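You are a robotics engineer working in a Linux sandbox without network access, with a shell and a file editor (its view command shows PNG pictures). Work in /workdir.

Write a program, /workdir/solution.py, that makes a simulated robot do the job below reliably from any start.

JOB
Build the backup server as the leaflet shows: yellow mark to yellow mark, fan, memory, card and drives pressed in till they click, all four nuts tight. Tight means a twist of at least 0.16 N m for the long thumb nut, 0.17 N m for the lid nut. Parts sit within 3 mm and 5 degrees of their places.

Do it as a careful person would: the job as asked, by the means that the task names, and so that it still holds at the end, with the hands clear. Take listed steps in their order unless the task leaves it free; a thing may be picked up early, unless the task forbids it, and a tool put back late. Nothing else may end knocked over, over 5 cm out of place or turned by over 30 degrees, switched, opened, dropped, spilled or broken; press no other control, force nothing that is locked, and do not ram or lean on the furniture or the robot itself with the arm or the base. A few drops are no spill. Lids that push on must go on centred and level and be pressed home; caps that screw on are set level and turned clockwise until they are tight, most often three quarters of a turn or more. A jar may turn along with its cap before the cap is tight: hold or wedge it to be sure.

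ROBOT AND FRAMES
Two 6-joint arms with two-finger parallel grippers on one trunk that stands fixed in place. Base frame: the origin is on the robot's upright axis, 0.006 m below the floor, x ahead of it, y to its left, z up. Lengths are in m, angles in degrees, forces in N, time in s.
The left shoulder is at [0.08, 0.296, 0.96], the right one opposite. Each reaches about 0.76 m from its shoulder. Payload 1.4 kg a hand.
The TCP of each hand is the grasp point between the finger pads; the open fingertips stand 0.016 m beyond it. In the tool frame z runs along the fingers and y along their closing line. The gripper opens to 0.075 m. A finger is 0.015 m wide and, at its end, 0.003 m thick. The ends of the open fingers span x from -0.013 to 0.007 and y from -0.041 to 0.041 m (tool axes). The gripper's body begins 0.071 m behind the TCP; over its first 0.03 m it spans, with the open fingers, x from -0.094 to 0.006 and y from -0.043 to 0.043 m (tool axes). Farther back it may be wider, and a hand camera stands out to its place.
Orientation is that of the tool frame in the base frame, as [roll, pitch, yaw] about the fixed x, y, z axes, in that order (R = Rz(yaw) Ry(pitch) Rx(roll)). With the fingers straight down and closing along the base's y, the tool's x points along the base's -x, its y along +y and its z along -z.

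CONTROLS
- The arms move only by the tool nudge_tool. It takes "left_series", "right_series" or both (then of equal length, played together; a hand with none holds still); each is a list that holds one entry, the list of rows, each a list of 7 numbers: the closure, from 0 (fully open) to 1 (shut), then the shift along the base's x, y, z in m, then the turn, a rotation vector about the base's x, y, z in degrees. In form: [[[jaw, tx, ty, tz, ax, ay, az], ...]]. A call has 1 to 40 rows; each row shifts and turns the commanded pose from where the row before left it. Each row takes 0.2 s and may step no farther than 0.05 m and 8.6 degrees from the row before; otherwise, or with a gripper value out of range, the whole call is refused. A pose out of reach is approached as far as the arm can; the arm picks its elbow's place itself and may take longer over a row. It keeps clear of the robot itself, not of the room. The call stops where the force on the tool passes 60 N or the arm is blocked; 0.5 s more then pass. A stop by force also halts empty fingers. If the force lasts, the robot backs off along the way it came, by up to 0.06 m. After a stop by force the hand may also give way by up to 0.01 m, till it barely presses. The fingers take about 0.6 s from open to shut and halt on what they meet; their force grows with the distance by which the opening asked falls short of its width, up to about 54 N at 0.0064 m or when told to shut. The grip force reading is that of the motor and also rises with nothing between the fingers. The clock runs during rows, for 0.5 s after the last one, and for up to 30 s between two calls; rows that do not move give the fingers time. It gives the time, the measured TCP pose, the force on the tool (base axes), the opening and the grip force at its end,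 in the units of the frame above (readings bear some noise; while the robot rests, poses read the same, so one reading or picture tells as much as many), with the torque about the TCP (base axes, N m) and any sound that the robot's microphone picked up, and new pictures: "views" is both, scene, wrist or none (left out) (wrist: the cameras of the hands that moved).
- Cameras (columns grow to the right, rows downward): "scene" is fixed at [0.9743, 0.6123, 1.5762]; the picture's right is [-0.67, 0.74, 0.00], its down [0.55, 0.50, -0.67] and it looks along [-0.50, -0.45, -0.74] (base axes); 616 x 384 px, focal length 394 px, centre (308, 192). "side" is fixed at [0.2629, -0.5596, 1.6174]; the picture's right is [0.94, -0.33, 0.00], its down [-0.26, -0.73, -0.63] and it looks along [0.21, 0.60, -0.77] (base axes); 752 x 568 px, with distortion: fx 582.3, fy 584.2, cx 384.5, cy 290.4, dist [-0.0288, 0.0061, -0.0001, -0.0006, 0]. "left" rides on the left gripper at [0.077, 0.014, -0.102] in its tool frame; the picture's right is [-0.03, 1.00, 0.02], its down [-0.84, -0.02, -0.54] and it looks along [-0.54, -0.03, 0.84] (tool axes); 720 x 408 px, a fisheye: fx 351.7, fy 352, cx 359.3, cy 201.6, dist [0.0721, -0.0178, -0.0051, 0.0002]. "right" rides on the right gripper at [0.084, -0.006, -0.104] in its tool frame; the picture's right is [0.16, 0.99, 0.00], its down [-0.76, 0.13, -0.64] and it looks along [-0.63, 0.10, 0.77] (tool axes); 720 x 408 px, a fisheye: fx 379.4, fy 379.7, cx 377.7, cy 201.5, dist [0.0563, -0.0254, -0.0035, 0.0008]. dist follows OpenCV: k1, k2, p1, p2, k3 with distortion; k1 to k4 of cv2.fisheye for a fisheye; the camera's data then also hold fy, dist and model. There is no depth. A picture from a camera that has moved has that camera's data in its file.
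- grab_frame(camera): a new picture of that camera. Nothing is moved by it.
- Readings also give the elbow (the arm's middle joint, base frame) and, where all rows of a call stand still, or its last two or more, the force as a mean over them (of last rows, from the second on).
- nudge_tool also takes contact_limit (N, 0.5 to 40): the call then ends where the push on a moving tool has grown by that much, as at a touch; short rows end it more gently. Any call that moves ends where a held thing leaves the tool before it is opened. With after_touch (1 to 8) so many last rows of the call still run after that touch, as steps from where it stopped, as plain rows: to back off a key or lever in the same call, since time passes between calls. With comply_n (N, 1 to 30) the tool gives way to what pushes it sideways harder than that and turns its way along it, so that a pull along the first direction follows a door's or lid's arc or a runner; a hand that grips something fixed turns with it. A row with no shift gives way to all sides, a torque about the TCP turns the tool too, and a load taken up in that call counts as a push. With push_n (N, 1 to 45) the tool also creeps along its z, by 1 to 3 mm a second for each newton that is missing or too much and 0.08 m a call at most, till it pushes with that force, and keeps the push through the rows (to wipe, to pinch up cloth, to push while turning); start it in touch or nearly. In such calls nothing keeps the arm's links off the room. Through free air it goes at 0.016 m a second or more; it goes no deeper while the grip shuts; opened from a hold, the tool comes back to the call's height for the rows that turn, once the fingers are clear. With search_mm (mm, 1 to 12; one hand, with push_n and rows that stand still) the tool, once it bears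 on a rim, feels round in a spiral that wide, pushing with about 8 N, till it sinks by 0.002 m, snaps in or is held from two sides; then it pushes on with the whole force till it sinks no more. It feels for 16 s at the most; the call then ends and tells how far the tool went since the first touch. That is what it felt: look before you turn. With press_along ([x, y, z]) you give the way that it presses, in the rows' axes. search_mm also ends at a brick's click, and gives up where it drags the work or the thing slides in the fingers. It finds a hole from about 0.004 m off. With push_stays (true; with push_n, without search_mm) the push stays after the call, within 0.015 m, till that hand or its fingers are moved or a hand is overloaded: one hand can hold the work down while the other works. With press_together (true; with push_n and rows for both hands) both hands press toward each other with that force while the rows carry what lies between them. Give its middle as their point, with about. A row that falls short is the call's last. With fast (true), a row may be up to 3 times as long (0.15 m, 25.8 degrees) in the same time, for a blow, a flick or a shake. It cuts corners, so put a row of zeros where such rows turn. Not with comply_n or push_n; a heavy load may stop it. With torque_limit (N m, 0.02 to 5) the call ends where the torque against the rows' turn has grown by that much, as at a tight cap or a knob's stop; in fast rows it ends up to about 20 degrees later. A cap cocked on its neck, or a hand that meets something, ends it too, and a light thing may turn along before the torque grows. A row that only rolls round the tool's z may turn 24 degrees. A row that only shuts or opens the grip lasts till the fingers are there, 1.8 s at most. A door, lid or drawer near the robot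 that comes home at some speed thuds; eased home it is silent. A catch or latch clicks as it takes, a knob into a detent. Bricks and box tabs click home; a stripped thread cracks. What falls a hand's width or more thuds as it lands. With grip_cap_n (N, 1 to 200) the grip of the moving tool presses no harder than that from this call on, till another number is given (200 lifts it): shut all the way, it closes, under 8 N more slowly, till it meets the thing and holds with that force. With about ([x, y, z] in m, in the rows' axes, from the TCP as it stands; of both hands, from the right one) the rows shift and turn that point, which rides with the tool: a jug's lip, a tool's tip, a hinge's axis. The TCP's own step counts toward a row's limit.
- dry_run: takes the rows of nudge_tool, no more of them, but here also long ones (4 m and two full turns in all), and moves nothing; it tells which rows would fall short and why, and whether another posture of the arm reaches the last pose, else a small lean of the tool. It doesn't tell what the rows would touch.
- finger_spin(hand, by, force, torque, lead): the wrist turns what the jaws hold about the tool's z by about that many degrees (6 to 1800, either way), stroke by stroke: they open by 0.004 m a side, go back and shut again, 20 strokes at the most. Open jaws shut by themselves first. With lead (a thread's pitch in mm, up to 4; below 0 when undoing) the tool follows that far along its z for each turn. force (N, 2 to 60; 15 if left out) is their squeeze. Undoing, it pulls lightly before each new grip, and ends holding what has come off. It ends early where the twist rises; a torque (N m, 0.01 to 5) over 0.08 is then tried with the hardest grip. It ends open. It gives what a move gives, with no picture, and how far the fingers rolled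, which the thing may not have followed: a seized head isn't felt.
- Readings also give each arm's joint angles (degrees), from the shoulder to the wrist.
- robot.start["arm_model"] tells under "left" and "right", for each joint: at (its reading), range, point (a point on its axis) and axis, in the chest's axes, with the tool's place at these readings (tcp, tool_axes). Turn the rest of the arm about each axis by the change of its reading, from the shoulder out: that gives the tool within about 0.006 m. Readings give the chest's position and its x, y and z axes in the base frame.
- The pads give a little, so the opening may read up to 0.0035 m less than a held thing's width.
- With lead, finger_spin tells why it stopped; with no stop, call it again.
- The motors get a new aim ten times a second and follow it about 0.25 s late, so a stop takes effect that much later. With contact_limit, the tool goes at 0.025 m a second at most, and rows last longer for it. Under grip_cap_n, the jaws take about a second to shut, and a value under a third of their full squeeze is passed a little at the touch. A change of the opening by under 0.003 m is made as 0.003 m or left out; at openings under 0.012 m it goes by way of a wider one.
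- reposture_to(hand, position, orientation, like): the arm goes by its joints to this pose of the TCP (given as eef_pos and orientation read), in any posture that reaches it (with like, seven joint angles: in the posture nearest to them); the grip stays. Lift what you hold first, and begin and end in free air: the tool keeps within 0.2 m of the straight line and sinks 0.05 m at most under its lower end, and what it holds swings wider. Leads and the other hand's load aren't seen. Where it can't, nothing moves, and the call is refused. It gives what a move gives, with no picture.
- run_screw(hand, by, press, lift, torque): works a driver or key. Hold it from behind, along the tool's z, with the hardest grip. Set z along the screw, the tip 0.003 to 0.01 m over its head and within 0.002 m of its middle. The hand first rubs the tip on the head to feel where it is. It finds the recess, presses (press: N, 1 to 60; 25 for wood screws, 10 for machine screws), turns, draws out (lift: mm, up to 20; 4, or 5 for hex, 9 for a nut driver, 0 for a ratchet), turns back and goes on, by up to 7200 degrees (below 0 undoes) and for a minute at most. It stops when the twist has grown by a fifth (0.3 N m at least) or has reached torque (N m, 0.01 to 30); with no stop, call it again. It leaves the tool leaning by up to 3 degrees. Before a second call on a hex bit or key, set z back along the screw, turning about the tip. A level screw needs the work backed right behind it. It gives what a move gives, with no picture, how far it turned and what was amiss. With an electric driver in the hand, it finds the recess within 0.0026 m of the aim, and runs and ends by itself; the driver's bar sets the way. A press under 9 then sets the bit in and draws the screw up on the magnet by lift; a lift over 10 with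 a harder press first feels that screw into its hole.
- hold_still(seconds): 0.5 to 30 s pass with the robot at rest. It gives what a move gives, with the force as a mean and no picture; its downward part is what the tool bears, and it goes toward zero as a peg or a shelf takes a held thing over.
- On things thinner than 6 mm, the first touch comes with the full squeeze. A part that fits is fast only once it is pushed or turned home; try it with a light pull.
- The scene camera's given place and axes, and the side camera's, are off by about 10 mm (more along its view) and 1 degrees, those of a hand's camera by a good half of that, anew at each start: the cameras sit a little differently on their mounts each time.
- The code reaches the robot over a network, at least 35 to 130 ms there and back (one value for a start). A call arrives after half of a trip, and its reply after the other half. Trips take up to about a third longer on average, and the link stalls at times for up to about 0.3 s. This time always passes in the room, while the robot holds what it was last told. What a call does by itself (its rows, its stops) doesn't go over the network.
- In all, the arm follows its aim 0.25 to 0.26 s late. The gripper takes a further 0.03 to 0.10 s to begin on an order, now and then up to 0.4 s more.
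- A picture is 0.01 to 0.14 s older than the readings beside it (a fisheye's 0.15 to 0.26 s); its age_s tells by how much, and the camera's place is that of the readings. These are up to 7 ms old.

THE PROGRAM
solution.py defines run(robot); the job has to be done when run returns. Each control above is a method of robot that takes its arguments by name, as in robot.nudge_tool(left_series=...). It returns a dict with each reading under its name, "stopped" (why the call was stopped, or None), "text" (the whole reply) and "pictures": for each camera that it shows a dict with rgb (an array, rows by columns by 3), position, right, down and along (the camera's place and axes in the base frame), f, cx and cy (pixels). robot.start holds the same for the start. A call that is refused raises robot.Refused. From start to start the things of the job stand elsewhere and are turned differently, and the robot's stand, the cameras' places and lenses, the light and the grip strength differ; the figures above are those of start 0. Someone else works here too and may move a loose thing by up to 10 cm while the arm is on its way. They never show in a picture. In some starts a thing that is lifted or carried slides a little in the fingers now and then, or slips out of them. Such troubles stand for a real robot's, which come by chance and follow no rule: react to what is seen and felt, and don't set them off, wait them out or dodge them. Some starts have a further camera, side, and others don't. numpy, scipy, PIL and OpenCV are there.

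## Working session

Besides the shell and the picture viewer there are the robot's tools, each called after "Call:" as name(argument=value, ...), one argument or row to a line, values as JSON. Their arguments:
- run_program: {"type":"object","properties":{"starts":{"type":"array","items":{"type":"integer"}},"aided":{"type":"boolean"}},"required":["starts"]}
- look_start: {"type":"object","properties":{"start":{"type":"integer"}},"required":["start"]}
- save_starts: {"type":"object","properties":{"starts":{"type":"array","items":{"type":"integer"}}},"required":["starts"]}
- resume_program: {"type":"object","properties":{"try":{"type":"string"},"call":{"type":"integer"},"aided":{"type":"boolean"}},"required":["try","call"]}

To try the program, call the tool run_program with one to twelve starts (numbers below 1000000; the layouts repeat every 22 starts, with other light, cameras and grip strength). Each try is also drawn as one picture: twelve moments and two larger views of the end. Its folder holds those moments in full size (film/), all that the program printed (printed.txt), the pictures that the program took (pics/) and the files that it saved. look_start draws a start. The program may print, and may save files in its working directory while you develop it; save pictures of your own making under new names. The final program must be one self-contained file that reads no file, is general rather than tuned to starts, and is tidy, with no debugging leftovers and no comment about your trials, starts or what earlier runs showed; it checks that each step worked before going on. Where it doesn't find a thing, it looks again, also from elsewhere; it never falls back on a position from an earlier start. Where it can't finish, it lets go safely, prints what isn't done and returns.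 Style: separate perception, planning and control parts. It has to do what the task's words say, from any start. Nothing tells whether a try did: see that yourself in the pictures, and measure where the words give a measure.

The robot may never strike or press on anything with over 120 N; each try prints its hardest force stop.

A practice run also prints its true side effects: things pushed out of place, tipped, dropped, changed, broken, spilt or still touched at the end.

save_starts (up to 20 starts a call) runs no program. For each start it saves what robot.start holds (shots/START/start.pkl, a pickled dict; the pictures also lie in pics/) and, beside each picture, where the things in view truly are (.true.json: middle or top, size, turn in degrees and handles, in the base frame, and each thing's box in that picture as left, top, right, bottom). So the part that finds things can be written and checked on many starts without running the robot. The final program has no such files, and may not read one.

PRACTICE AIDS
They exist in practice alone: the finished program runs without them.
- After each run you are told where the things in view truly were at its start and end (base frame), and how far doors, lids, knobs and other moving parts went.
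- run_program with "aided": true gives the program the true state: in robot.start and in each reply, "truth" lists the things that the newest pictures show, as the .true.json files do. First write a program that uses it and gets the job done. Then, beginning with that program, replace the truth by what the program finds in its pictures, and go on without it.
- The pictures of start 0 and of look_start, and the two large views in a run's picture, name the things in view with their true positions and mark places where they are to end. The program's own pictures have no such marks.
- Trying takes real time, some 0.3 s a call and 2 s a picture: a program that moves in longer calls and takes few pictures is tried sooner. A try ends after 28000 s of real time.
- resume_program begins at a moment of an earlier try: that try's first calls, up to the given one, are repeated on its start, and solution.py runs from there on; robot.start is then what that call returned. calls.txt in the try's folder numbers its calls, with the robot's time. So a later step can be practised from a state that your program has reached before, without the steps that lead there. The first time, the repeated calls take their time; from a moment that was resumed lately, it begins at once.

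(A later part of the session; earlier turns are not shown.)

```bash
cd /workdir; cat src/l_rig.py src/o_fitting.py src/p_nuts.py
```

```text
# =============================================================================
# Control: moving the arms and the fingers
# =============================================================================

MOST_ROWS = 40
JOINT_STIFFNESS = np.array([1.4, 1.3, 1.5, 0.19, 0.19, 0.19])  # N m for a degree
MOST_SAG = np.array([1.3, 1.8, 2.8, 1.8, 1.5, 1.5])
TO_ROW = np.repeat([1, 180 / np.pi], 3)
FULL_GRIP = 200


class Rig:
    """The robot's controls. Poses given to it are true ones; it allows for sag and for the readings' errors."""

    def __init__(self, robot, scene):
        self.robot, self.scene = robot, scene
        self.closure = {arm: 0.0 for arm in scene.arms}
        self.command = {arm: arm.reading for arm in scene.arms}
        self.sag = {arm: np.zeros(6) for arm in scene.arms}
        self.clicked = self.fell_short = False

    def nudge(self, steps, **options):
        """One call with each arm's steps. The robot leaves out what follows a row that it cannot finish.

        A stop leaves the command at the farthest pose reached, from which the arm may then spring back."""
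        series = {arm.name + '_series': [np.insert(own * TO_ROW, 0, self.closure[arm], axis=1).tolist()]
                  for arm, own in steps.items()}
        before = {arm: arm.reading for arm in steps}
        try:
            reply = self.robot.nudge_tool(**series, **options)
        except self.robot.Refused as refusal:
            raise Setback(f'the robot refuses a move ({refusal})') from refusal
        self.scene.read(reply)
        for sound in re.findall('snap|click|pop', ' '.join(re.findall('heard.*', reply['text']))):
            self.clicked = sound != 'pop'
        shortfall = re.search(r'(\w+) hand out of reach.*?row (\d+).*?short by ([\d.]+) m', reply['text'])
        self.fell_short = bool(shortfall)
        for arm, own in steps.items():
            if shortfall:
                own = own[:int(shortfall[2])].copy()
                own[-1] *= 1 - (shortfall[1] == arm.name) * min(1, float(shortfall[3]) / (norm(own[-1, :3]) + 1e-6))
            self.command[arm] = reduce(stepped, own, self.command[arm])
            if reply['stopped']:
                self.command[arm] = max(arm.reading, before[arm], key=lambda pose: pose[:3, 3] @ own[:, :3].sum(0))
                self.sag[arm] = np.zeros(6)
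        if reply['stopped']:
            raise Setback(reply['stopped'].split(';')[0])
        return reply

    def play(self, commands, stride=0.04, **options):
        """Takes the commands of one arm or both through poses, in rows no longer than the stride."""
        steps = np.zeros((len(commands), max(len(poses) for poses in commands.values()), 6))
        for own, (arm, poses) in zip(steps, commands.items()):
            own[:len(poses)] = steps_through([self.command[arm], *poses])
        widest = np.radians(16 if options.get('fast') else min(8.2, 1000 * stride))
        shares = np.maximum(norm(steps[..., :3]) / stride, norm(steps[..., 3:]) / widest).max(0).astype(int) + 1
        steps = np.repeat(steps / shares[:, None], shares, axis=1)
        for batch in np.array_split(steps, 1 + (shares.sum() - 1) // MOST_ROWS, axis=1):
            reply = self.nudge(dict(zip(commands, batch)), **options)
            if self.fell_short:
                break
        return reply

    def wait(self, arms, rows=1, **options):
        return self.play({arm: [self.command[arm]] * rows for arm in arms}, **options)

    def sweep(self, arms, stations):
        """Takes cameras through stations high over the table, and gives the replies with their pictures."""
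        replies = []
        for pair in stations:
            goals = {arm: polar_pose(arm, *station) for arm, station in zip(self.scene.arms, pair) if arm in arms}
            self.swing({arm: [arm.linkage.angles, arm.linkage.backward(goal)] for arm, goal in goals.items()})
            replies.append(self.wait(arms, views='wrist'))
        return replies

    def sights(self, arms):
        pictures = self.wait(arms, views='wrist')['pictures']
        return [Sight(self.scene, arm, pictures[arm.name]) for arm in arms]

    def look(self, arms, things):
        """Brings things up to date from new pictures, and gives those that were seen."""
        sights = self.sights(arms)
        return [thing for thing in things if track(sights, thing)]

    def open(self, arm, width=FULL_OPENING, tolerance=MM):
        self.closure[arm] = max(0.0, 1 - width / FULL_OPENING)
        if abs(arm.opening - min(width, FULL_OPENING)) > tolerance:
            self.wait([arm], 2)

    def shut(self, arm, force):
        self.closure[arm] = 1.0
        self.wait([arm], 3, grip_cap_n=force)

    def learn_sag(self, arm):
        """Takes the gap between command and reading, if sag can explain it, as the one at which the tool presses on nothing."""
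        gap = arm.linkage.backward(self.command[arm]) - arm.linkage.angles
        self.sag[arm] = gap / max(1, *abs(gap) / MOST_SAG)

    def commands_for(self, arm, angles):
        """The commands for these angles. An elbow that would be too straight is bent so that the hand stays on its line."""
        angles = angles + self.sag[arm]
        angles = angles + np.maximum(JOINT_LOW[2] - angles[..., 2:3], 0) * (0, -0.49, 1, -0.51, 0, 0)
        return arm.linkage.forward(np.clip(angles, JOINT_LOW, JOINT_HIGH))[0]

    def swing(self, ways):
        """Takes one arm or both through joint angles in free air, gently at both ends."""
        commands = {}
        for arm, stops in ways.items():
            angles = np.vstack([stops[0]] + [joint_line(arm, a, b, 0.028) for a, b in zip(stops, stops[1:])])
            eased = [angles[:2].mean(0), *angles[1:-1], angles[-2:].mean(0), angles[-1]]
            commands[arm] = self.commands_for(arm, np.array(eased))
        self.play(commands)
        for arm in ways:
            self.float(arm)

    def float(self, arm):
        """Learns from an arm that touches nothing where its command truly is."""
        self.learn_sag(arm)
        self.command[arm] = arm.linkage.forward(arm.linkage.angles + self.sag[arm])[0]

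    def travel(self, arm, goal, opening=None):
        """Goes to a pose by a free way. An empty hand can take a new opening: as it goes, if it starts in the open."""
        stops = route(self.scene, arm, goal, opening or 0.0)
        if opening and hand_gaps(arm, np.array([arm.tool.pose] * 3), np.linspace(arm.opening, opening, 3), self.scene.bodies()).min() > 5 * MM:
            self.closure[arm] = max(0.0, 1 - opening / FULL_OPENING)
        self.swing({arm: stops})
        if self.fell_short and norm(step_between(arm.tool.pose, goal)[:3]) > 0.02:
            raise Setback(f'the {arm.name} arm is hindered by the robot itself')
        if opening:
            self.open(arm, opening, 4 * MM)

    def lead(self, paths, stride=0.01, force=np.zeros(3), at=np.zeros(3), **options):
        """Takes one tool or both straight through poses. Held up there, a tool would exert the force at that point."""
        commands = {}
        for arm, poses in paths.items():
            angles = arm.linkage.angles_for(np.array([arm.tool.pose, *poses]) @ inverse(arm.tool.local))
            wound = force @ np.degrees(arm.linkage.twists(at)[:3]) / JOINT_STIFFNESS
            turns = angles[1:] - angles[0]
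            idle = (arm.linkage.slack + np.sign(turns) * BACKLASH) * np.minimum(abs(turns) / BACKLASH, 1)
            commands[arm] = self.commands_for(arm, arm.linkage.angles + turns + idle + wound)
        return self.play(commands, stride, **options)

    def haul(self, paths):
        """Leads tools that drag something over the table, and then makes up for how far they trail."""
        self.lead(paths, 0.006)
        aims = {arm: poses[-1] for arm, poses in paths.items()}
        for _ in range(2):
            aims = {arm: stepped(aims[arm], step_between(arm.tool.pose, poses[-1]) * (0.7, 0.7, 0, 0, 0, 0.7))
                    for arm, poses in paths.items()}
            self.lead({arm: [aim] for arm, aim in aims.items()}, 0.006)

    def settle(self, arm, goal, tolerance=0.5 * MM, tries=6):
        """Goes straight to a pose in free air, and makes up for sag and friction till the readings agree."""
        for _ in range(tries):
            if norm(step_between(arm.tool.pose, goal) * (1, 1, 0.5, 0.06, 0.06, 0.06)) > tolerance:
                self.lead({arm: [goal]})
                self.learn_sag(arm)


# =============================================================================
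# Control: fitting a part into its seat
# =============================================================================

TOUCH = 3.0
WEDGED = 3.2 * MM
MOST_BIAS = np.repeat([2 * MM, np.radians(2)], 3)


def offset(place=(0, 0, 0), spin=(0, 0, 0)):
    return np.r_[place, spin].astype(float)


def star_strokes(first, count, radius):
    """Aims that criss-cross a growing circle and turn a part of that radius to and fro."""
    for k in range(first, first + count):
        reach = min(1 + 0.15 * k, 3.2) * MM
        yield offset(reach * turn(Z, 153 * k)[:3, 0], 0.4 * reach * np.sin(1.9 * k) / radius * Z)


class Fitting:
    """A part that goes with a hand, and its seat. Offsets are steps from home, in the frame's axes."""

    def __init__(self, hands, arm, part, seat, twin):
        self.hands, self.rig, self.scene = hands, hands.rig, hands.scene
        self.arm, self.part, self.seat, self.twin = arm, part, seat, twin
        self.entered = seat.entered * MM * self.scene.scale
        self.radius = norm(part.kind.model.corners[:, :2]).max()
        self.across = unit(np.cross(Z, seat.slot))
        self.watchers = [arm]

    @property
    def depth(self):
        """The height at which the part can first touch, or the fingertips if they reach below it."""
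        return self.seat.depth * MM * self.scene.scale - min(0, carry(inverse(self.part.local), BLADE_CORNERS)[:, 2].min() + MM)

    @property
    def is_fast(self):
        """Whether the part sits so fast that lifting it would lift the frame."""
        beside = self.part.kind in THIN and abs(self.offset()[:3] @ self.across) > 3.7 * MM
        return self.seat.clicks and (self.rig.clicked or self.part.kind in ON_EDGE and self.is_below(WEDGED, 7 * MM) and not beside)

    def is_below(self, height, play):
        return self.offset()[2] < height and norm(self.offset()[:2]) < play

    def offset(self):
        return step_between(self.twin, inverse(self.scene.seat_pose(self.seat)) @ self.part.pose)

    def tool_at(self, aim, height):
        return self.scene.seat_pose(self.seat) @ shift(z=height) @ stepped(self.twin, aim) @ inverse(self.part.local)

    def miss(self, aim):
        """How far the part is beside an aim, at its worse end."""
        step = self.offset() - aim
        return norm(step[:2]) + (0 if self.part.kind.round else 0.7 * self.radius * abs(step[5]))

    def look(self):
        """Tells whether both the part and the server were seen."""
        self.part.loosen(self.arm.slip(0.15))
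        self.arm.tool.loosen(doubt((1, 1, 1.6), 0.4))
        self.scene.frame.loosen(doubt((0.2, 0.2, 0), (0, 0, 0.1)))
        try:
            return self.hands.view_server(self.watchers, self.part)
        except Lost:
            return False

    def post_watcher(self):
        """Brings the other hand's camera to the side of the seat."""
        skin, other = self.part.kind.model.skin, self.scene.other(self.arm)
        foot = thinned(skin[skin[:, 2] < skin[:, 2].min() + MM], self.radius / 2)
        foot = (foot + MM * (unit(foot * (1, 1, 0)) - Z)) * self.scene.scale
        posted = self.hands.watch(other, carry(shift(z=self.depth + 5 * MM) @ self.scene.seat_pose(self.seat) @ self.twin, foot))
        self.watchers = [self.arm, other] if posted else [self.arm]

    def come_over(self):
        low = self.tool_at(offset(), self.depth + 0.01)
        self.rig.travel(self.arm, raised(self.arm, low, 0.008 + 0.1 * self.radius, 0.2))
        self.post_watcher()
        self.part.loosen(self.arm.slip(0.7))

    def hover(self, height, tolerance):
        """Holds the part that high over its seat, looking and correcting till it is seen to be there."""
        for _ in range(4):
            if not (self.look() or self.hands.view_server(self.watchers, self.part)):
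                raise Setback(f'the {self.part.kind.name} cannot be seen over its seat')
            uneven = abs(self.offset()[2] - height) + self.radius * norm(self.offset()[3:5])
            if self.miss(offset()) < tolerance and uneven < 2 * tolerance + 1.5 * MM:
                return
            self.rig.settle(self.arm, self.tool_at(offset(), height), 0.6 * tolerance, 4)

    def touch_down(self, aim, height):
        """Lowers the part till it bears lightly on what is at that height."""
        self.rig.lead({self.arm: [self.tool_at(aim, height - 2 * MM)]}, 0.003)
        self.bear(aim, -TOUCH * Z)

    def land(self):
        self.hover(self.depth + 7 * MM + 0.05 * self.radius, 3 * MM)
        self.hover(self.depth + 2 * MM + 0.015 * self.radius, MM)
        self.touch_down(offset(), self.depth)

    def bear(self, aim, force):
        """Leads the part to an offset at its present height, where it presses with a force (the frame's axes)."""
        pose = self.tool_at(aim, self.offset()[2])
        self.rig.lead({self.arm: [pose]}, 0.004, self.scene.frame.pose[:3, :3] @ force, self.part.pose[:3, 3])

    def rub(self, strokes, until):
        """Slides the part about till it has sunk to a height, with as much drag as its friction needs and a light push."""
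        drag, push, bias = 0.6, TOUCH, offset()
        for aim in strokes:
            here = self.offset()
            if here[2] < until or norm(here[:2]) > 6 * MM:
                return
            way = unit((aim - here)[:3] * (1, 1, 0))
            self.bear(aim + bias, drag * way - push * Z)
            push = np.clip(push + 0.4 * (TOUCH - self.arm.force[2]), 2, 8)
            miss = (aim - self.offset())[:3] * (1, 1, 0)
            drag = np.clip(drag + 0.15 * miss @ way / MM, 0, 3)
            bias = np.clip(bias + offset(0.3 * miss), -3 * MM, 3 * MM)

    def sink(self):
        """Takes the part, once it has entered, as far down as it goes under a light push."""
        heights, push = [np.inf, self.offset()[2]], (2.6 if self.part.kind in THIN else 1.5) * TOUCH
        for k in range(14):
            self.bear(self.offset() * (0.7, 0.7, 0, 0, 0, 0.5), 0.5 * turn(Z, 153 * k)[:3, 0] - push * Z)
            heights.append(self.offset()[2])
            if heights[-3] - heights[-1] < 0.7 * MM:
                return

    def feel(self, low_enough):
        """Rubs the part about on the mouth of its seat, looking now and then, and tells whether it has gone in."""
        play = (4 if self.part.kind in ON_EDGE or self.part.kind.round else 2.2) * MM
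        for first in 0, 6, 12:
            self.rub([offset(), *star_strokes(first, 6, self.radius)], self.entered)
            if self.is_below(self.entered, 6 * MM) or self.part.kind in THIN and self.is_below(self.depth, 2 * MM):
                self.sink()
            self.look()
            if self.is_fast or self.is_below(low_enough, play):
                return True
            if not self.is_below(np.inf, 6 * MM) or self.is_below(self.entered, np.inf):
                break
        return False

    def enter(self):
        """Gets the part into its seat; where it doesn't go, lifts it and begins anew. A slot's mouth may be tight."""
        for attempt in range(4):
            self.land()
            if self.feel(self.entered + 0.5 * MM * attempt * (self.part.kind in THIN)):
                return
            self.rig.lead({self.arm: [shift(z=self.depth + 0.014 - self.offset()[2]) @ self.arm.tool.pose]}, 0.005)
        raise Setback(f'the {self.part.kind.name} does not go into its seat')

    def centre(self, aim, tolerance):
        """Lifts the part off and sets it on again till it is seen to bear where it is aimed, across its slot."""
        bias, along = offset(), offset(unit(np.array(self.seat.slot)))
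        for _ in range(4):
            aim = aim * (1 - along) + along * self.offset() * self.is_below(self.entered, 4 * MM)
            if self.miss(aim) > tolerance:
                height = max(self.offset()[2], self.entered - 2 * MM)
                self.rig.lead({self.arm: [self.arm.tool.pose, shift(z=height + 4 * MM - self.offset()[2]) @ self.arm.tool.pose]}, 0.004)
                self.rig.settle(self.arm, self.tool_at(aim + bias, height + 3 * MM), 0.5 * MM)
                if self.miss(aim + bias) < 1.5 * MM:
                    self.touch_down(aim + bias, height)
                self.look()
                bias = np.clip(bias + 0.6 * (aim - self.offset()) * (1, 1, 0, 0, 0, 1), -MOST_BIAS, MOST_BIAS)

    def straighten(self):
        """Sets the part upright in its slot, where it has room to lean."""
        bias = offset()
        for _ in range(3):
            if norm(self.offset()[3:5]) > np.radians(2):
                self.bear(bias, -TOUCH * Z)
                self.look()
                bias -= 0.6 * np.clip(self.offset(), -0.1, 0.1) * (0, 0, 0, 1, 1, 0)

    def press(self):
        if self.hands.press_on(self.arm, carry(self.arm.tool.pose, PADS)):
            self.hands.park(self.scene.other(self.arm))
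            self.hands.press_on(self.arm, carry(self.arm.tool.pose, PADS))
            self.post_watcher()
        self.part.loosen(self.arm.slip(0.6))
        self.look()

    def press_in(self):
        """Presses the part in till it clicks or stands safely; where it doesn't go, tries a little to either side."""
        thin = self.part.kind in THIN
        for aside, tolerance in zip((0, 1.3, -1.3, 0, 2.2, -2.2), (1.8, 1, 1, 1, 1, 1)):
            if thin and not self.is_fast:
                self.centre(offset(aside * MM * self.across), tolerance * MM)
                if not self.is_below(self.depth + 0.3 * MM, 4 * MM):
                    break
            if not self.rig.clicked:
                self.press()
            if thin and self.is_fast:
                self.straighten()
            if self.rig.clicked or (self.is_fast and aside < 0 if thin else self.offset()[2] < self.entered):
                return
        raise Setback(f'the {self.part.kind.name} does not go into its slot')

    def lay(self):
        """Stands the fingertips on the rim of the seat, so that the part between them can drop in."""
        self.land()
        for _ in range(4):
            self.look()
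            if norm(self.offset()[:2]) < 0.5 * MM:
                return
            self.rub([offset()] * 3, -np.inf)


# =============================================================================
# Control: running a nut down its stud
# =============================================================================

PITCH = 0.8 * MM
RUNNING_GRIP = 25
# Twists in N m as read, with the wrist's own friction: where a nut begins to resist, what it has to
# withstand bout after bout while the fingers slip round it, and what it has to withstand but once.
SNUG, FIRM, TIGHT = 0.16, 0.22, 0.36


class Spanner:
    """A hand that turns a nut clockwise, stroke by stroke. Its angles count about the stud."""

    def __init__(self, hands, nut, seat):
        self.hands, self.rig, self.scene = hands, hands.rig, hands.scene
        self.nut, self.seat = nut, seat
        self.hold, self.angles = widest_stroke(self.scene, nut, seat)
        self.arm = self.hold.arm
        self.height = self.seen_height()

    @property
    def grip_point(self):
        return carry(self.arm.tool.pose @ inverse(self.hold.pose), np.array(self.nut.kind.pinches[0].middle) * MM)

    def seen_height(self):
        return (inverse(self.scene.seat_pose(self.seat)) @ self.nut.pose)[2, 3]

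    def tool_at(self, angles):
        return self.scene.seat_pose(self.seat) @ shift(z=max(self.height, 0)) @ turn(Z, angles) @ self.hold.pose

    def twist(self, angles, push, **options):
        """Turns through the angles, bearing down, and gives the twist (N m) that is left against it."""
        self.rig.lead({self.arm: self.tool_at(angles)}, 0.04, -push * Z, self.grip_point, **options)
        return self.arm.torque[2]

    def grip(self, force):
        self.rig.shut(self.arm, force)
        if abs(self.arm.opening - self.hold.width) > 4.5 * MM:
            raise Setback(f'the fingers have missed the {self.nut.kind.name}')

    def swing_back(self, angles):
        self.rig.open(self.arm, self.hold.width + PICK_SPREAD)
        self.rig.lead({self.arm: self.tool_at(angles)}, 0.04, fast=True)
        self.rig.settle(self.arm, self.tool_at(self.angles[0]), 1.5 * MM, 2)

    def stroke(self):
        """Grips lightly, turns as far as the hand can, and lets go. Gives the twist that was met."""
        self.grip(RUNNING_GRIP)
        met = self.twist(self.angles[1:], 2.5, fast=True)
        self.height -= 0.8 * PITCH * np.ptp(self.angles) / 360
        self.swing_back(self.angles[::-1])
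        return met

    def come_on(self):
        self.hands.park(self.scene.other(self.arm))
        self.rig.travel(self.arm, self.tool_at(self.angles[0]) @ shift(z=-APPROACH), self.hold.width + PICK_SPREAD)
        self.hands.view_server([self.arm], self.nut)
        self.height = self.seen_height()
        for back in 0.7 * APPROACH, 0:
            self.rig.settle(self.arm, self.tool_at(self.angles[0]) @ shift(z=-back), MM, 2)

    def bout(self):
        """Twists a little at a time with the hardest grip, while the nut is neither loose nor tight, and gives the twist met.

        The hand bears down so that the frame stays put, and gives up where that turns along and drags it aside."""
        self.grip(FULL_GRIP)
        met, places = [], []
        for angle in np.unique(np.minimum((3, 5, 8, 12, 20, 30, 45, 60), np.ptp(self.angles))):
            met.append(self.twist(self.angles[:1] - angle, 7))
            places.append(self.grip_point[:2])
            dragged = norm(places[-1] - places[0]) > 5 * MM
            if dragged or sum(met[-2:]) > 2 * TIGHT or len(met) > 3 and max(met[-2:]) < SNUG:
                break
        self.rig.lead({self.arm: [self.arm.tool.pose]}, 0.04)
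        self.swing_back(self.angles[0] - np.linspace(angle, 0, 3))
        if max(met) > SNUG:
            self.scene.frame.loosen(ON_TABLE * (1 if dragged else 0.02))
            self.hands.view_server([self.arm])
            self.rig.settle(self.arm, self.tool_at(self.angles[0]), MM, 2)
        return np.mean(met[-2:])

    def run_down(self):
        """Turns the nut till it is tight, or has had many more turns than its stud calls for."""
        self.come_on()
        snug, bouts, tight = self.height < 3 * MM, [], False
        for _ in range(30 + int(2 * self.seat.depth * MM / PITCH * 360 / np.ptp(self.angles))):
            bouts = bouts + [self.bout()] if snug else []
            snug = (max(bouts[-2:]) if snug else self.stroke()) > SNUG
            tight = bool(bouts) and (bouts[-1] > TIGHT or len(bouts) > 6 and np.mean(bouts[-5:]) > FIRM or len(bouts) > 15)
            if tight:
                break
        self.hands.withdraw(self.arm)
        return tight
```

```bash
cd /workdir; cat src/e_scene.py; sed -n '/^class Survey/,$p' src/g_survey.py
```

```text
# =============================================================================
# Perception: keeping track of the scene
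# =============================================================================

TABLE_TOP = Model([box((-12, 1000), 1100, (-100, 0), TABLE)], spacing=500)
LEAFLET = Model([box((x, x + 50), 215, (0, min(x + 55, 285)), WHITE) for x in range(0, 350, 50)], spacing=500)

# How far a thing may have slid unnoticed, by what bears it.
ON_TABLE, AT_REST = doubt((10, 10, 0), (0, 0, 4)), doubt((9, 9, 2), (4, 4, 8))
IN_SEAT = doubt(3, 4)


class Scene:
    """The arms, the table and the things of the job, kept up to date from readings and pictures."""

    def __init__(self, start):
        self.belief = Belief()
        self.arms = [Arm(self.belief, name, start) for name in ('left', 'right')]
        self.size = Numbers(self.belief, [1.0], [0.045])
        self.table = Node(self.belief, None, shift(z=0.74), doubt((0, 0, 12), 0))
        self.frame = Thing(self.belief, FRAME, self.size)
        self.board = Thing(self.belief, PARTS_BOARD, self.size)
        self.lid_board = Thing(self.belief, LID_BOARD, Numbers(self.belief, [1.0], [0.045]))
        self.parts = [Thing(self.belief, seat.kind, self.size) for seat in SEATS]
        self.things = [self.frame, self.board, self.lid_board] + self.parts
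        self.sink, self.lid = (part for part in self.parts if part.kind in (SINK, LID))
        self.edge, self.leaflet = shift(0.11), shift(2)
        self.false_finds = []
        self.random, self.variety = np.random.default_rng(0), 0.0

    @property
    def scale(self):
        return self.size.values[0]

    def read(self, reply):
        for arm in self.arms:
            arm.read(reply)

    def varied(self, costs):
        """Costs with some chance added, so that what has failed is next tried in another way."""
        return costs + self.variety * self.random.random(np.shape(costs))

    def other(self, arm):
        return self.arms[arm is self.arms[0]]

    def bodies(self, without=()):
        """The table and what is known to be on it or in the hands."""
        things = [thing for thing in self.things if thing.found and thing not in without]
        return [thing.body() for thing in things] + [self.leaflet_body(), Body(TABLE_TOP, self.table.pose @ self.edge, 1.0)]

    def leaflet_body(self):
        return Body(LEAFLET, self.table.pose @ self.leaflet, 1.0)

    def overhang(self, points):
        """How far points lie beyond the table's near edge."""
        return (self.edge[:3, 3] - points) @ self.edge[:3, 0]

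    def clashes(self, thing, lift):
        """Whether a thing, even that much higher, would take up much of the same room as something else."""
        def share_inside(a, b):
            points = carry(inverse(b.pose) @ a.pose, a.model.skin * a.scale) / b.scale
            return np.mean(b.model.distance(points, 0.01) < 2 * MM)

        own = thing.body()._replace(pose=shift(z=lift) @ thing.pose)
        others = [other.body() for other in [self.frame] + self.parts if other.found and other is not thing]
        shares = [max(share_inside(own, other), share_inside(other, own)) for other in others]
        pierced = FRAME.model.distance(carry(inverse(self.frame.pose), [thing.middle]) / self.scale, 0.01)[0] < MM
        return max(shares + [share_inside(own, self.leaflet_body())]) > 0.3 or thing.kind.round and pierced

    def lose(self, part):
        """Has a part looked for anew, by preference elsewhere."""
        self.false_finds.append((part.kind, part.pose[:3, 3]))
        part.parent = None

    def loose_parts(self):
        return [part for part in self.parts if part.parent in (self.table, self.board)]

    def bearer(self, point):
        """What bears a loose part at a point: the parts board, or else the table."""
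        half = PARTS_BOARD.model.corners.max(0) * self.scale - 0.004
        return self.board if self.board.found and (abs(carry(inverse(self.board.pose), point)) < half)[:2].all() else self.table

    def riders(self, thing):
        return [part for part in self.parts if part.parent is thing]

    def landmarks(self):
        """The frame, and the topmost of the large parts built into it."""
        return [self.frame] + [part for part in (self.sink, self.lid) if part.parent is self.frame][-1:]

    def landmarks_near(self, point):
        things = self.frame, self.board, self.lid_board, self.lid
        return [thing for thing in things if thing.parent in (self.table, self.frame) and norm(thing.middle - point) < 0.25]

    def seat_pose(self, seat):
        """Where a part belongs. The fan's seat goes with the heat sink, which has some play."""
        place = shift(*np.array(seat.place) * MM * self.scale)
        if seat.kind is FAN and self.sink.parent is self.frame:
            place = shift(*self.sink.local[:2, 3], place[2, 3]) @ turn(Z, heading(self.sink.local[:, 0]))
        return self.frame.pose @ place


class Sight:
    """A picture just taken by an arm's camera, to be compared with the scene."""

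    def __init__(self, scene, arm, picture):
        self.scene, self.arm, self.view = scene, arm, View(picture)

    def as_seen(self, bodies):
        to_camera = inverse(self.arm.camera.pose)
        return [body._replace(pose=to_camera @ body.pose) for body in bodies]

    @property
    def hands(self):
        return self.as_seen([arm.body() for arm in self.scene.arms])

    @cached_property
    def past_hands(self):
        """The picture, blanked where the hands are in the way."""
        return np.where(self.view.covered(self.hands)[..., None], np.float32(np.nan), self.view.image)

    def relative(self, node, scaled):
        """A node's pose in the camera's axes, and how its look changes with each unknown."""
        camera, origin = self.arm.camera, node.pose[:3, 3]
        pose = inverse(camera.pose) @ node.pose
        slopes = step_axes(camera.pose).T @ (node.slopes(origin) - camera.slopes(origin))
        if scaled:
            slopes[:3, node.size.slots] = -pose[:3, 3:] / node.scale
        return pose, slopes

    def believe(self, node, fit, error, scaled=True):
        """Takes a fit into the belief; the error is that of the model."""
        scale = node.scale if scaled else 1

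        def measure():
            pose, slopes = self.relative(node, scaled)
            pose[:3, 3] *= scale / node.scale if scaled else 1
            return step_between(pose, fit.pose), slopes

        information = fit.information @ inverse(np.eye(6) + error @ fit.information)
        self.scene.belief.fuse(measure, information, rounds=3 if norm(measure()[0][:3]) > 4 * MM else 1)

    def fit_fingers(self):
        """Learns how the camera sits on the hand."""
        error = doubt(0.4, 0.15)
        covariance = self.scene.belief.doubt(self.relative(self.arm.tool, False)[1]) + error
        hand, = self.as_seen([self.arm.body()])
        start = rough_fit(self.view, hand, [], self.view.image, covariance)
        fit = fine_fit(self.view, hand._replace(pose=start), [], hand.pose, covariance)
        if fit.score > 0.65:
            self.believe(self.arm.tool, fit, error, scaled=False)
        return fit

    def model_error(self, thing):
        """How far a fit may be off because edges lie a little otherwise than modelled: most of all in depth."""
        middle, radius = carry(inverse(self.arm.camera.pose), thing.middle), thing.kind.model.radius
        blur = (0.2 * MM + 0.0007 * norm(middle)) / radius
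        return doubt(0.2, np.degrees(0.6 * blur)) + np.pad(np.outer(middle, middle) * blur ** 2, (0, 3))

    def fit(self, thing, leeway=None):
        """Looks for a thing near where it is believed to be, or a leeway (its parent's axes) farther."""
        covariance = self.scene.belief.doubt(self.relative(thing, True)[1]) + doubt(0.3, 0.2)
        if leeway is not None:
            axes = step_axes(inverse(self.arm.camera.pose) @ thing.base)
            covariance = covariance + axes @ leeway @ axes.T
        body, *others, table = self.as_seen([thing.body()] + self.scene.bodies(without=[thing]))
        others.append(table._replace(pose=table.pose @ shift(z=-0.03)))
        start = rough_fit(self.view, body, others, self.past_hands, covariance)
        return fine_fit(self.view, body._replace(pose=start), others + self.hands, body.pose, covariance + self.model_error(thing))

    def overlap(self, thing, pose):
        """How well (0 to 1) a thing at a pose accounts for what shows of its telltale colours round about it."""
        view, corners = self.view, carry(pose, thing.kind.model.corners * thing.scale)
        pixels, margin = view.project(corners), 0.02 * view.focal[0] / norm(corners).mean()
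        low, high = np.clip([pixels.min(0) - margin, pixels.max(0) + margin], 0, view.size)
        window = np.stack(np.meshgrid(*np.linspace(low, high, 56).T), -1)
        depth, colours = view.drawn([thing.body()._replace(pose=pose)], window)
        behind, backdrop = view.drawn(self.as_seen(self.scene.bodies(without=[thing])) + self.hands, window)
        telltales, inside = TELLTALES[thing.kind], view.inside(window)
        shown = unexplained(tones_of(view, window) - self.arm.grey, backdrop)[inside][:, telltales] / 255
        claimed = np.where(depth < behind + 4 * MM, colours, ROOM)[inside][:, None] == telltales
        return 2 * shown[claimed].sum() / (shown.sum() + claimed.sum() + 1)

    def take(self, thing, fit):
        """Believes a fit that is good enough, and tells whether it was. A black thing shows few of its edges."""
        good = fit.score > (0.36 if thing.kind is FAN else 0.5)
        if good:
            self.believe(thing, fit, self.model_error(thing))
        return good


def match(sights, thing, leeway):
    """How well a thing can be fitted to the pictures, counting each by how much of it shows."""
    scores, weights = [0.5], [10]
    for sight in sights:
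        fit = sight.fit(thing, leeway)
        scores.append((fit.score + sight.overlap(thing, fit.pose)) / 2 if thing.kind in TELLTALES else fit.score)
        weights.append(min(fit.count, 100))
    return np.average(scores, weights=weights)


def reconsider(sights, thing, leeway, trials):
    """Tries a thing in other poses on its parent, each with its leeway, and keeps one that looks clearly better."""
    local, options = thing.local, [(-max(match(sights, thing, leeway) + 0.1, 0.55), thing.local, 0)]
    for thing.local, wider in trials:
        options.append((-match(sights, thing, wider), thing.local, wider))
    _, thing.local, wider = cheapest(options)
    thing.loosen(wider)
    return thing.local is not local


def rolled(part, degrees):
    """A part's pose on its parent, were it turned about its longest line."""
    model = part.kind.model
    return part.local @ turned_about(np.eye(4), model.middle * part.scale, np.eye(3)[np.ptp(model.corners, axis=0).argmax()], degrees)


def catch_slip(sights, arm):
    """Tries a load that fits badly slid and swung far between the pads, and a memory module also edge for edge."""
    thing, trials = arm.load, []
    if match(sights, thing, arm.slip(1)) < 0.75:
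        slides = [shift(*slide * arm.tool.pose[2, :3] * (-1, 0, -1)) for slide in (0, 0.012)]
        swings = [turned_about(np.eye(4), PADS, Y, side * angle) for side, angle in pairs(SIDES, (12, 24, 36, 50, 65, 80))]
        trials = [(move @ thing.local, arm.slip(share)) for moves, share in ((slides, 3), (swings, 1.5)) for move in moves]
    trials += [(rolled(thing, 180), arm.slip(1))] * (thing.kind is MEMORY)
    if trials:
        reconsider(sights, thing, arm.slip(1), trials)


def catch_topple(sights, part):
    """Tries a thin part that is believed to stand on its edge lying flat, to either side; tells whether it does."""
    trials = []
    for side in SIDES if part.kind in THIN and part.pose[2, 2] > 0.5 else []:
        flat = rolled(part, 90 * side)
        drop = np.diff([carry(pose, part.kind.model.corners * part.scale)[:, 2].min() for pose in (part.local, flat)])[0]
        trials += [(shift(*(flat[:3, 2] * share - Z) * drop) @ flat, AT_REST) for share in (0, 1.3)]
    return bool(trials) and reconsider(sights, part, AT_REST, trials)


def track(sights, thing):
    """Brings a thing's pose up to date, and tells whether it was seen. It may have slid on what bears it."""
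    scene = sights[0].scene
    leeway = IN_SEAT if thing.parent is scene.frame else AT_REST if thing in scene.parts else ON_TABLE
    for arm in scene.arms:
        if arm.load is thing:
            catch_slip(sights, arm)
            leeway = arm.slip(1)
    fits = [(sight.fit(thing, leeway), sight.fit(thing), sight) for sight in sights]
    if any(moved.score > max(fit.score, 0.53) + 0.07 and moved.count > max(0.7 * fit.count, 25) for moved, fit, _ in fits):
        thing.loosen(leeway)
    fits.sort(key=lambda row: -row[0].score * min(row[0].count, 100))
    return any([sight.take(thing, sight.fit(thing)) for *_, sight in fits])
class Survey:
    """Pictures of the table from many sides; the last reply must be the robot's latest."""

    def __init__(self, scene, replies):
        self.scene = scene
        self.shots = [(reply, arm) for reply, arm in pairs(replies, scene.arms) if arm.name in reply['pictures']]
        greys = {arm: [] for _, arm in self.shots}
        for sight in self.sights():
            fingers = sight.view.covered(sight.as_seen([sight.arm.body()]))[::COARSE, ::COARSE]
            greys[sight.arm].append(tones_of(sight.view)[fingers])
        for arm, tones in greys.items():
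            arm.grey = np.median(np.vstack(tones), axis=0)
        self.masks = [(sight.view, inverse(sight.arm.camera.pose), sight.view.covered(sight.hands)) for sight in self.sights()]

    def sights(self, indices=None):
        """Takes the arms back, in thought, to each picture in turn."""
        for index in range(len(self.shots)) if indices is None else indices:
            reply, arm = self.shots[index]
            self.scene.read(reply)
            yield Sight(self.scene, arm, reply['pictures'][arm.name])
        self.scene.read(self.shots[-1][0])

    def best_views(self, thing):
        """The pictures that show a thing, those first that show it largest and whole."""
        points, merits = carry(thing.pose, thing.kind.model.points[:60] * thing.scale), []
        for view, to_camera, hidden in self.masks:
            pixels = view.project(carry(to_camera, points))
            columns, rows = pixels[view.inside(pixels, 8)].astype(int).T
            share = np.sum(~hidden[rows, columns]) / len(points)
            merits.append((share > 0.35) * share ** 2 / norm(carry(to_camera, thing.middle)))
        return np.argsort(merits)[::-1][:np.count_nonzero(merits)]

    def follow(self, thing, pose, leeway, most):
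        """Fits a thing to the pictures, from a guess on and the best fits first, and tells how well that went."""
        thing.put(self.scene.table, pose, leeway)
        scores = dict.fromkeys(self.best_views(thing)[:most], 0.0)
        left, bar = list(scores), 0.78
        while left and bar > 0.49:
            for sight, index in zip(self.sights(tuple(left)), tuple(left)):
                fit = sight.fit(thing)
                scores[index] = fit.score * (fit.count > 15 and fit.share > 0.2)
                if scores[index] > bar and sight.take(thing, fit):
                    left.remove(index)
            bar = min(bar - 0.09, max(scores.values()) - 0.01)
        return sum(sorted(scores.values())[-3:]) / np.clip(np.count_nonzero(list(scores.values())) + 0.4, 1, 3)

    def open_cells(self, *things):
        """The cells of the chart that lie on the table, within reach, and neither under the leaflet nor near these things."""
        scene = self.scene
        cells = (scene.overhang(CHART) < 0) & (norm((abs(CHART) - scene.arms[0].linkage.root)[..., :2]) < 0.78)
        back, aside, _ = np.moveaxis(carry(inverse(scene.leaflet), CHART), -1, 0)
        cells &= (back < 0) | (abs(aside) > 0.2 + back / 2)
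        for thing in things:
            cells &= (norm((CHART - thing.middle)[..., :2]) > 0.2) | (not thing.found)
        return cells

    def find_flat(self, top, thing, allowed, leeway, least):
        """Tries a large flat thing where the top view suggests it, and keeps the best if it is good enough."""
        colours, best, where = seen_from_above(thing.kind, thing.scale), least, None
        yaws = range(0, 180, 4) if thing.kind is LID else heading(self.scene.edge[:, 1]) + np.arange(-40, 41, 4)
        for pose in itertools.islice(top.matches(colours, yaws, allowed), 4):
            pose = self.scene.table.pose @ pose @ shift(z=0.006 * (thing.kind is LID))
            if best < least + 0.25:
                with self.scene.belief.on_trial():
                    score = self.follow(thing, pose, leeway, 5)
                best, where = (score + 0.03, pose) if score > best else (best, where)
        if where is not None:
            self.follow(thing, where, leeway, None)
            top.explain(thing)

    def find_frame(self):
        """Finds the frame in single pictures, as they don't agree before it has shown how the arms truly stand."""
        scene, leeway, greens, trials = self.scene, doubt((12, 12, 0), (0, 0, 3)), [], [(0.55, None)]
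        for sight in self.sights():
            sight.fit_fingers()
            greens.append(np.sum((tones_of(sight.view) - sight.arm.grey) @ (0, 1, -0.5) < -0.45))
        if scene.frame.found:
            with scene.belief.on_trial():
                trials.append((self.follow(scene.frame, scene.frame.pose, leeway, 7) + 0.1, scene.frame.pose))
        for index in np.argsort(greens)[:-7:-1]:
            if trials[-1][0] < 0.72:
                matches = TopView(self, [index]).matches(seen_from_above(FRAME, scene.scale), range(0, 360, 4), self.open_cells())
                pose = scene.table.pose @ next(matches)
                with scene.belief.on_trial():
                    trials.append((self.follow(scene.frame, pose, leeway, 7), pose))
        pose = max(trials, key=lambda trial: trial[0])[1]
        if pose is not None:
            self.follow(scene.frame, pose, leeway, None)

    def find_workplace(self):
        """Finds the table's edge, the leaflet, the lid and the boards round the frame."""
        scene, frame, top = self.scene, self.scene.frame, TopView(self)
        top.explain(frame)
        nearer = norm(CHART) < norm(frame.pose[:2, 3]) - 0.08
        scene.edge = next(top.matches(np.repeat([[WOOD] * 251, [TABLE] * 251], 6, axis=0), np.arange(-60, 60, 0.7), nearer))
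        back, aside, _ = np.moveaxis((CHART - frame.middle) @ scene.edge[:3, :3], -1, 0)
        yaws, behind = heading(scene.edge[:, 0]) + np.arange(-24, 25, 3), (back > 0.1) & (abs(aside) < 0.2)
        scene.leaflet = next(top.matches(np.repeat([[TABLE] * 91, [WHITE] * 91], 8, axis=0), yaws, behind))
        self.find_lid(top)
        for board, other in (scene.board, scene.lid), (scene.lid_board, scene.board):
            self.find_flat(top, board, self.open_cells(frame, other) & (scene.overhang(CHART) < -0.1), ON_TABLE, 0.5)

    def find_lid(self, top):
        self.find_flat(top, self.scene.lid, self.open_cells(), doubt((8, 8, 3), (1.5, 1.5, 3)), 0.7)

    def find_part(self, chart, part):
        """Tries a part at the chart's guesses, and keeps the best if it is good enough."""
        tilt = 1.5 if part.kind.round else 5
        leeway, best, where = doubt((4, 4, 3), (tilt, tilt, 9)), 0.68, None
        for cells in itertools.islice(chart.likely_cells(part.kind), 4):
            for colour_score, pose in chart.guesses(part, cells, 6) if best < 0.85 else []:
                odds = 0.4 * colour_score + 0.04 * (pose[2, 2] - 1) - 0.25 * (pose[2, 2] < -0.5)
                odds -= 0.15 * any(kind is part.kind and norm(place - pose[:3, 3]) < 0.02 for kind, place in self.scene.false_finds)
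                if best < 0.88 + odds and colour_score > 0.08:
                    with self.scene.belief.on_trial():
                        score = self.follow(part, pose, leeway, 3)
                        if score + odds > best and not self.scene.clashes(part, 7 * MM * (score > 0.8)):
                            best, where = score + odds, part.pose
        if where is not None:
            self.follow(part, where, leeway / 4, 6)
            chart.explain(part)

    def find_parts(self):
        """Looks for all the small parts whose places aren't known."""
        chart = ColourChart(self, self.open_cells())
        for part in sorted(self.scene.parts, key=lambda part: (part.kind in (SINK, FAN), -part.kind.model.radius)):
            if not part.found and part.kind is not LID:
                self.find_part(chart, part)

    def load_board(self):
        """Turns the parts board so that its tall racks are by the drives, and lets the parts on it go with it."""
        scene, board = self.scene, self.scene.board
        parts = [part for part in scene.parts if part.parent is scene.table]
        drives_side = sum(carry(inverse(board.pose), part.middle)[1] for part in parts if part.kind is DRIVE)
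        if drives_side < 0 and not scene.riders(board):
            board.local = board.local @ turn(Z, 180)
        for part in parts:
            part.ride_on(scene.bearer(part.middle), doubt(0, 0))

    def find_all(self):
        """Checks that the known things are still there, and looks for the others."""
        scene = self.scene
        self.find_frame()
        if not scene.frame.found or any(arm.load for arm in scene.arms):
            return
        if scene.board.found:
            self.follow(scene.board, scene.board.pose, ON_TABLE, 6)
        else:
            self.find_workplace()
        for part in scene.loose_parts():
            if self.follow(part, part.pose, AT_REST / 9, 5) < (0.45 if part.kind is FAN else 0.55):
                part.parent = None
        if not scene.lid.found:
            self.find_lid(TopView(self))
        self.find_parts()
        if scene.board.found:
            self.load_board()
```

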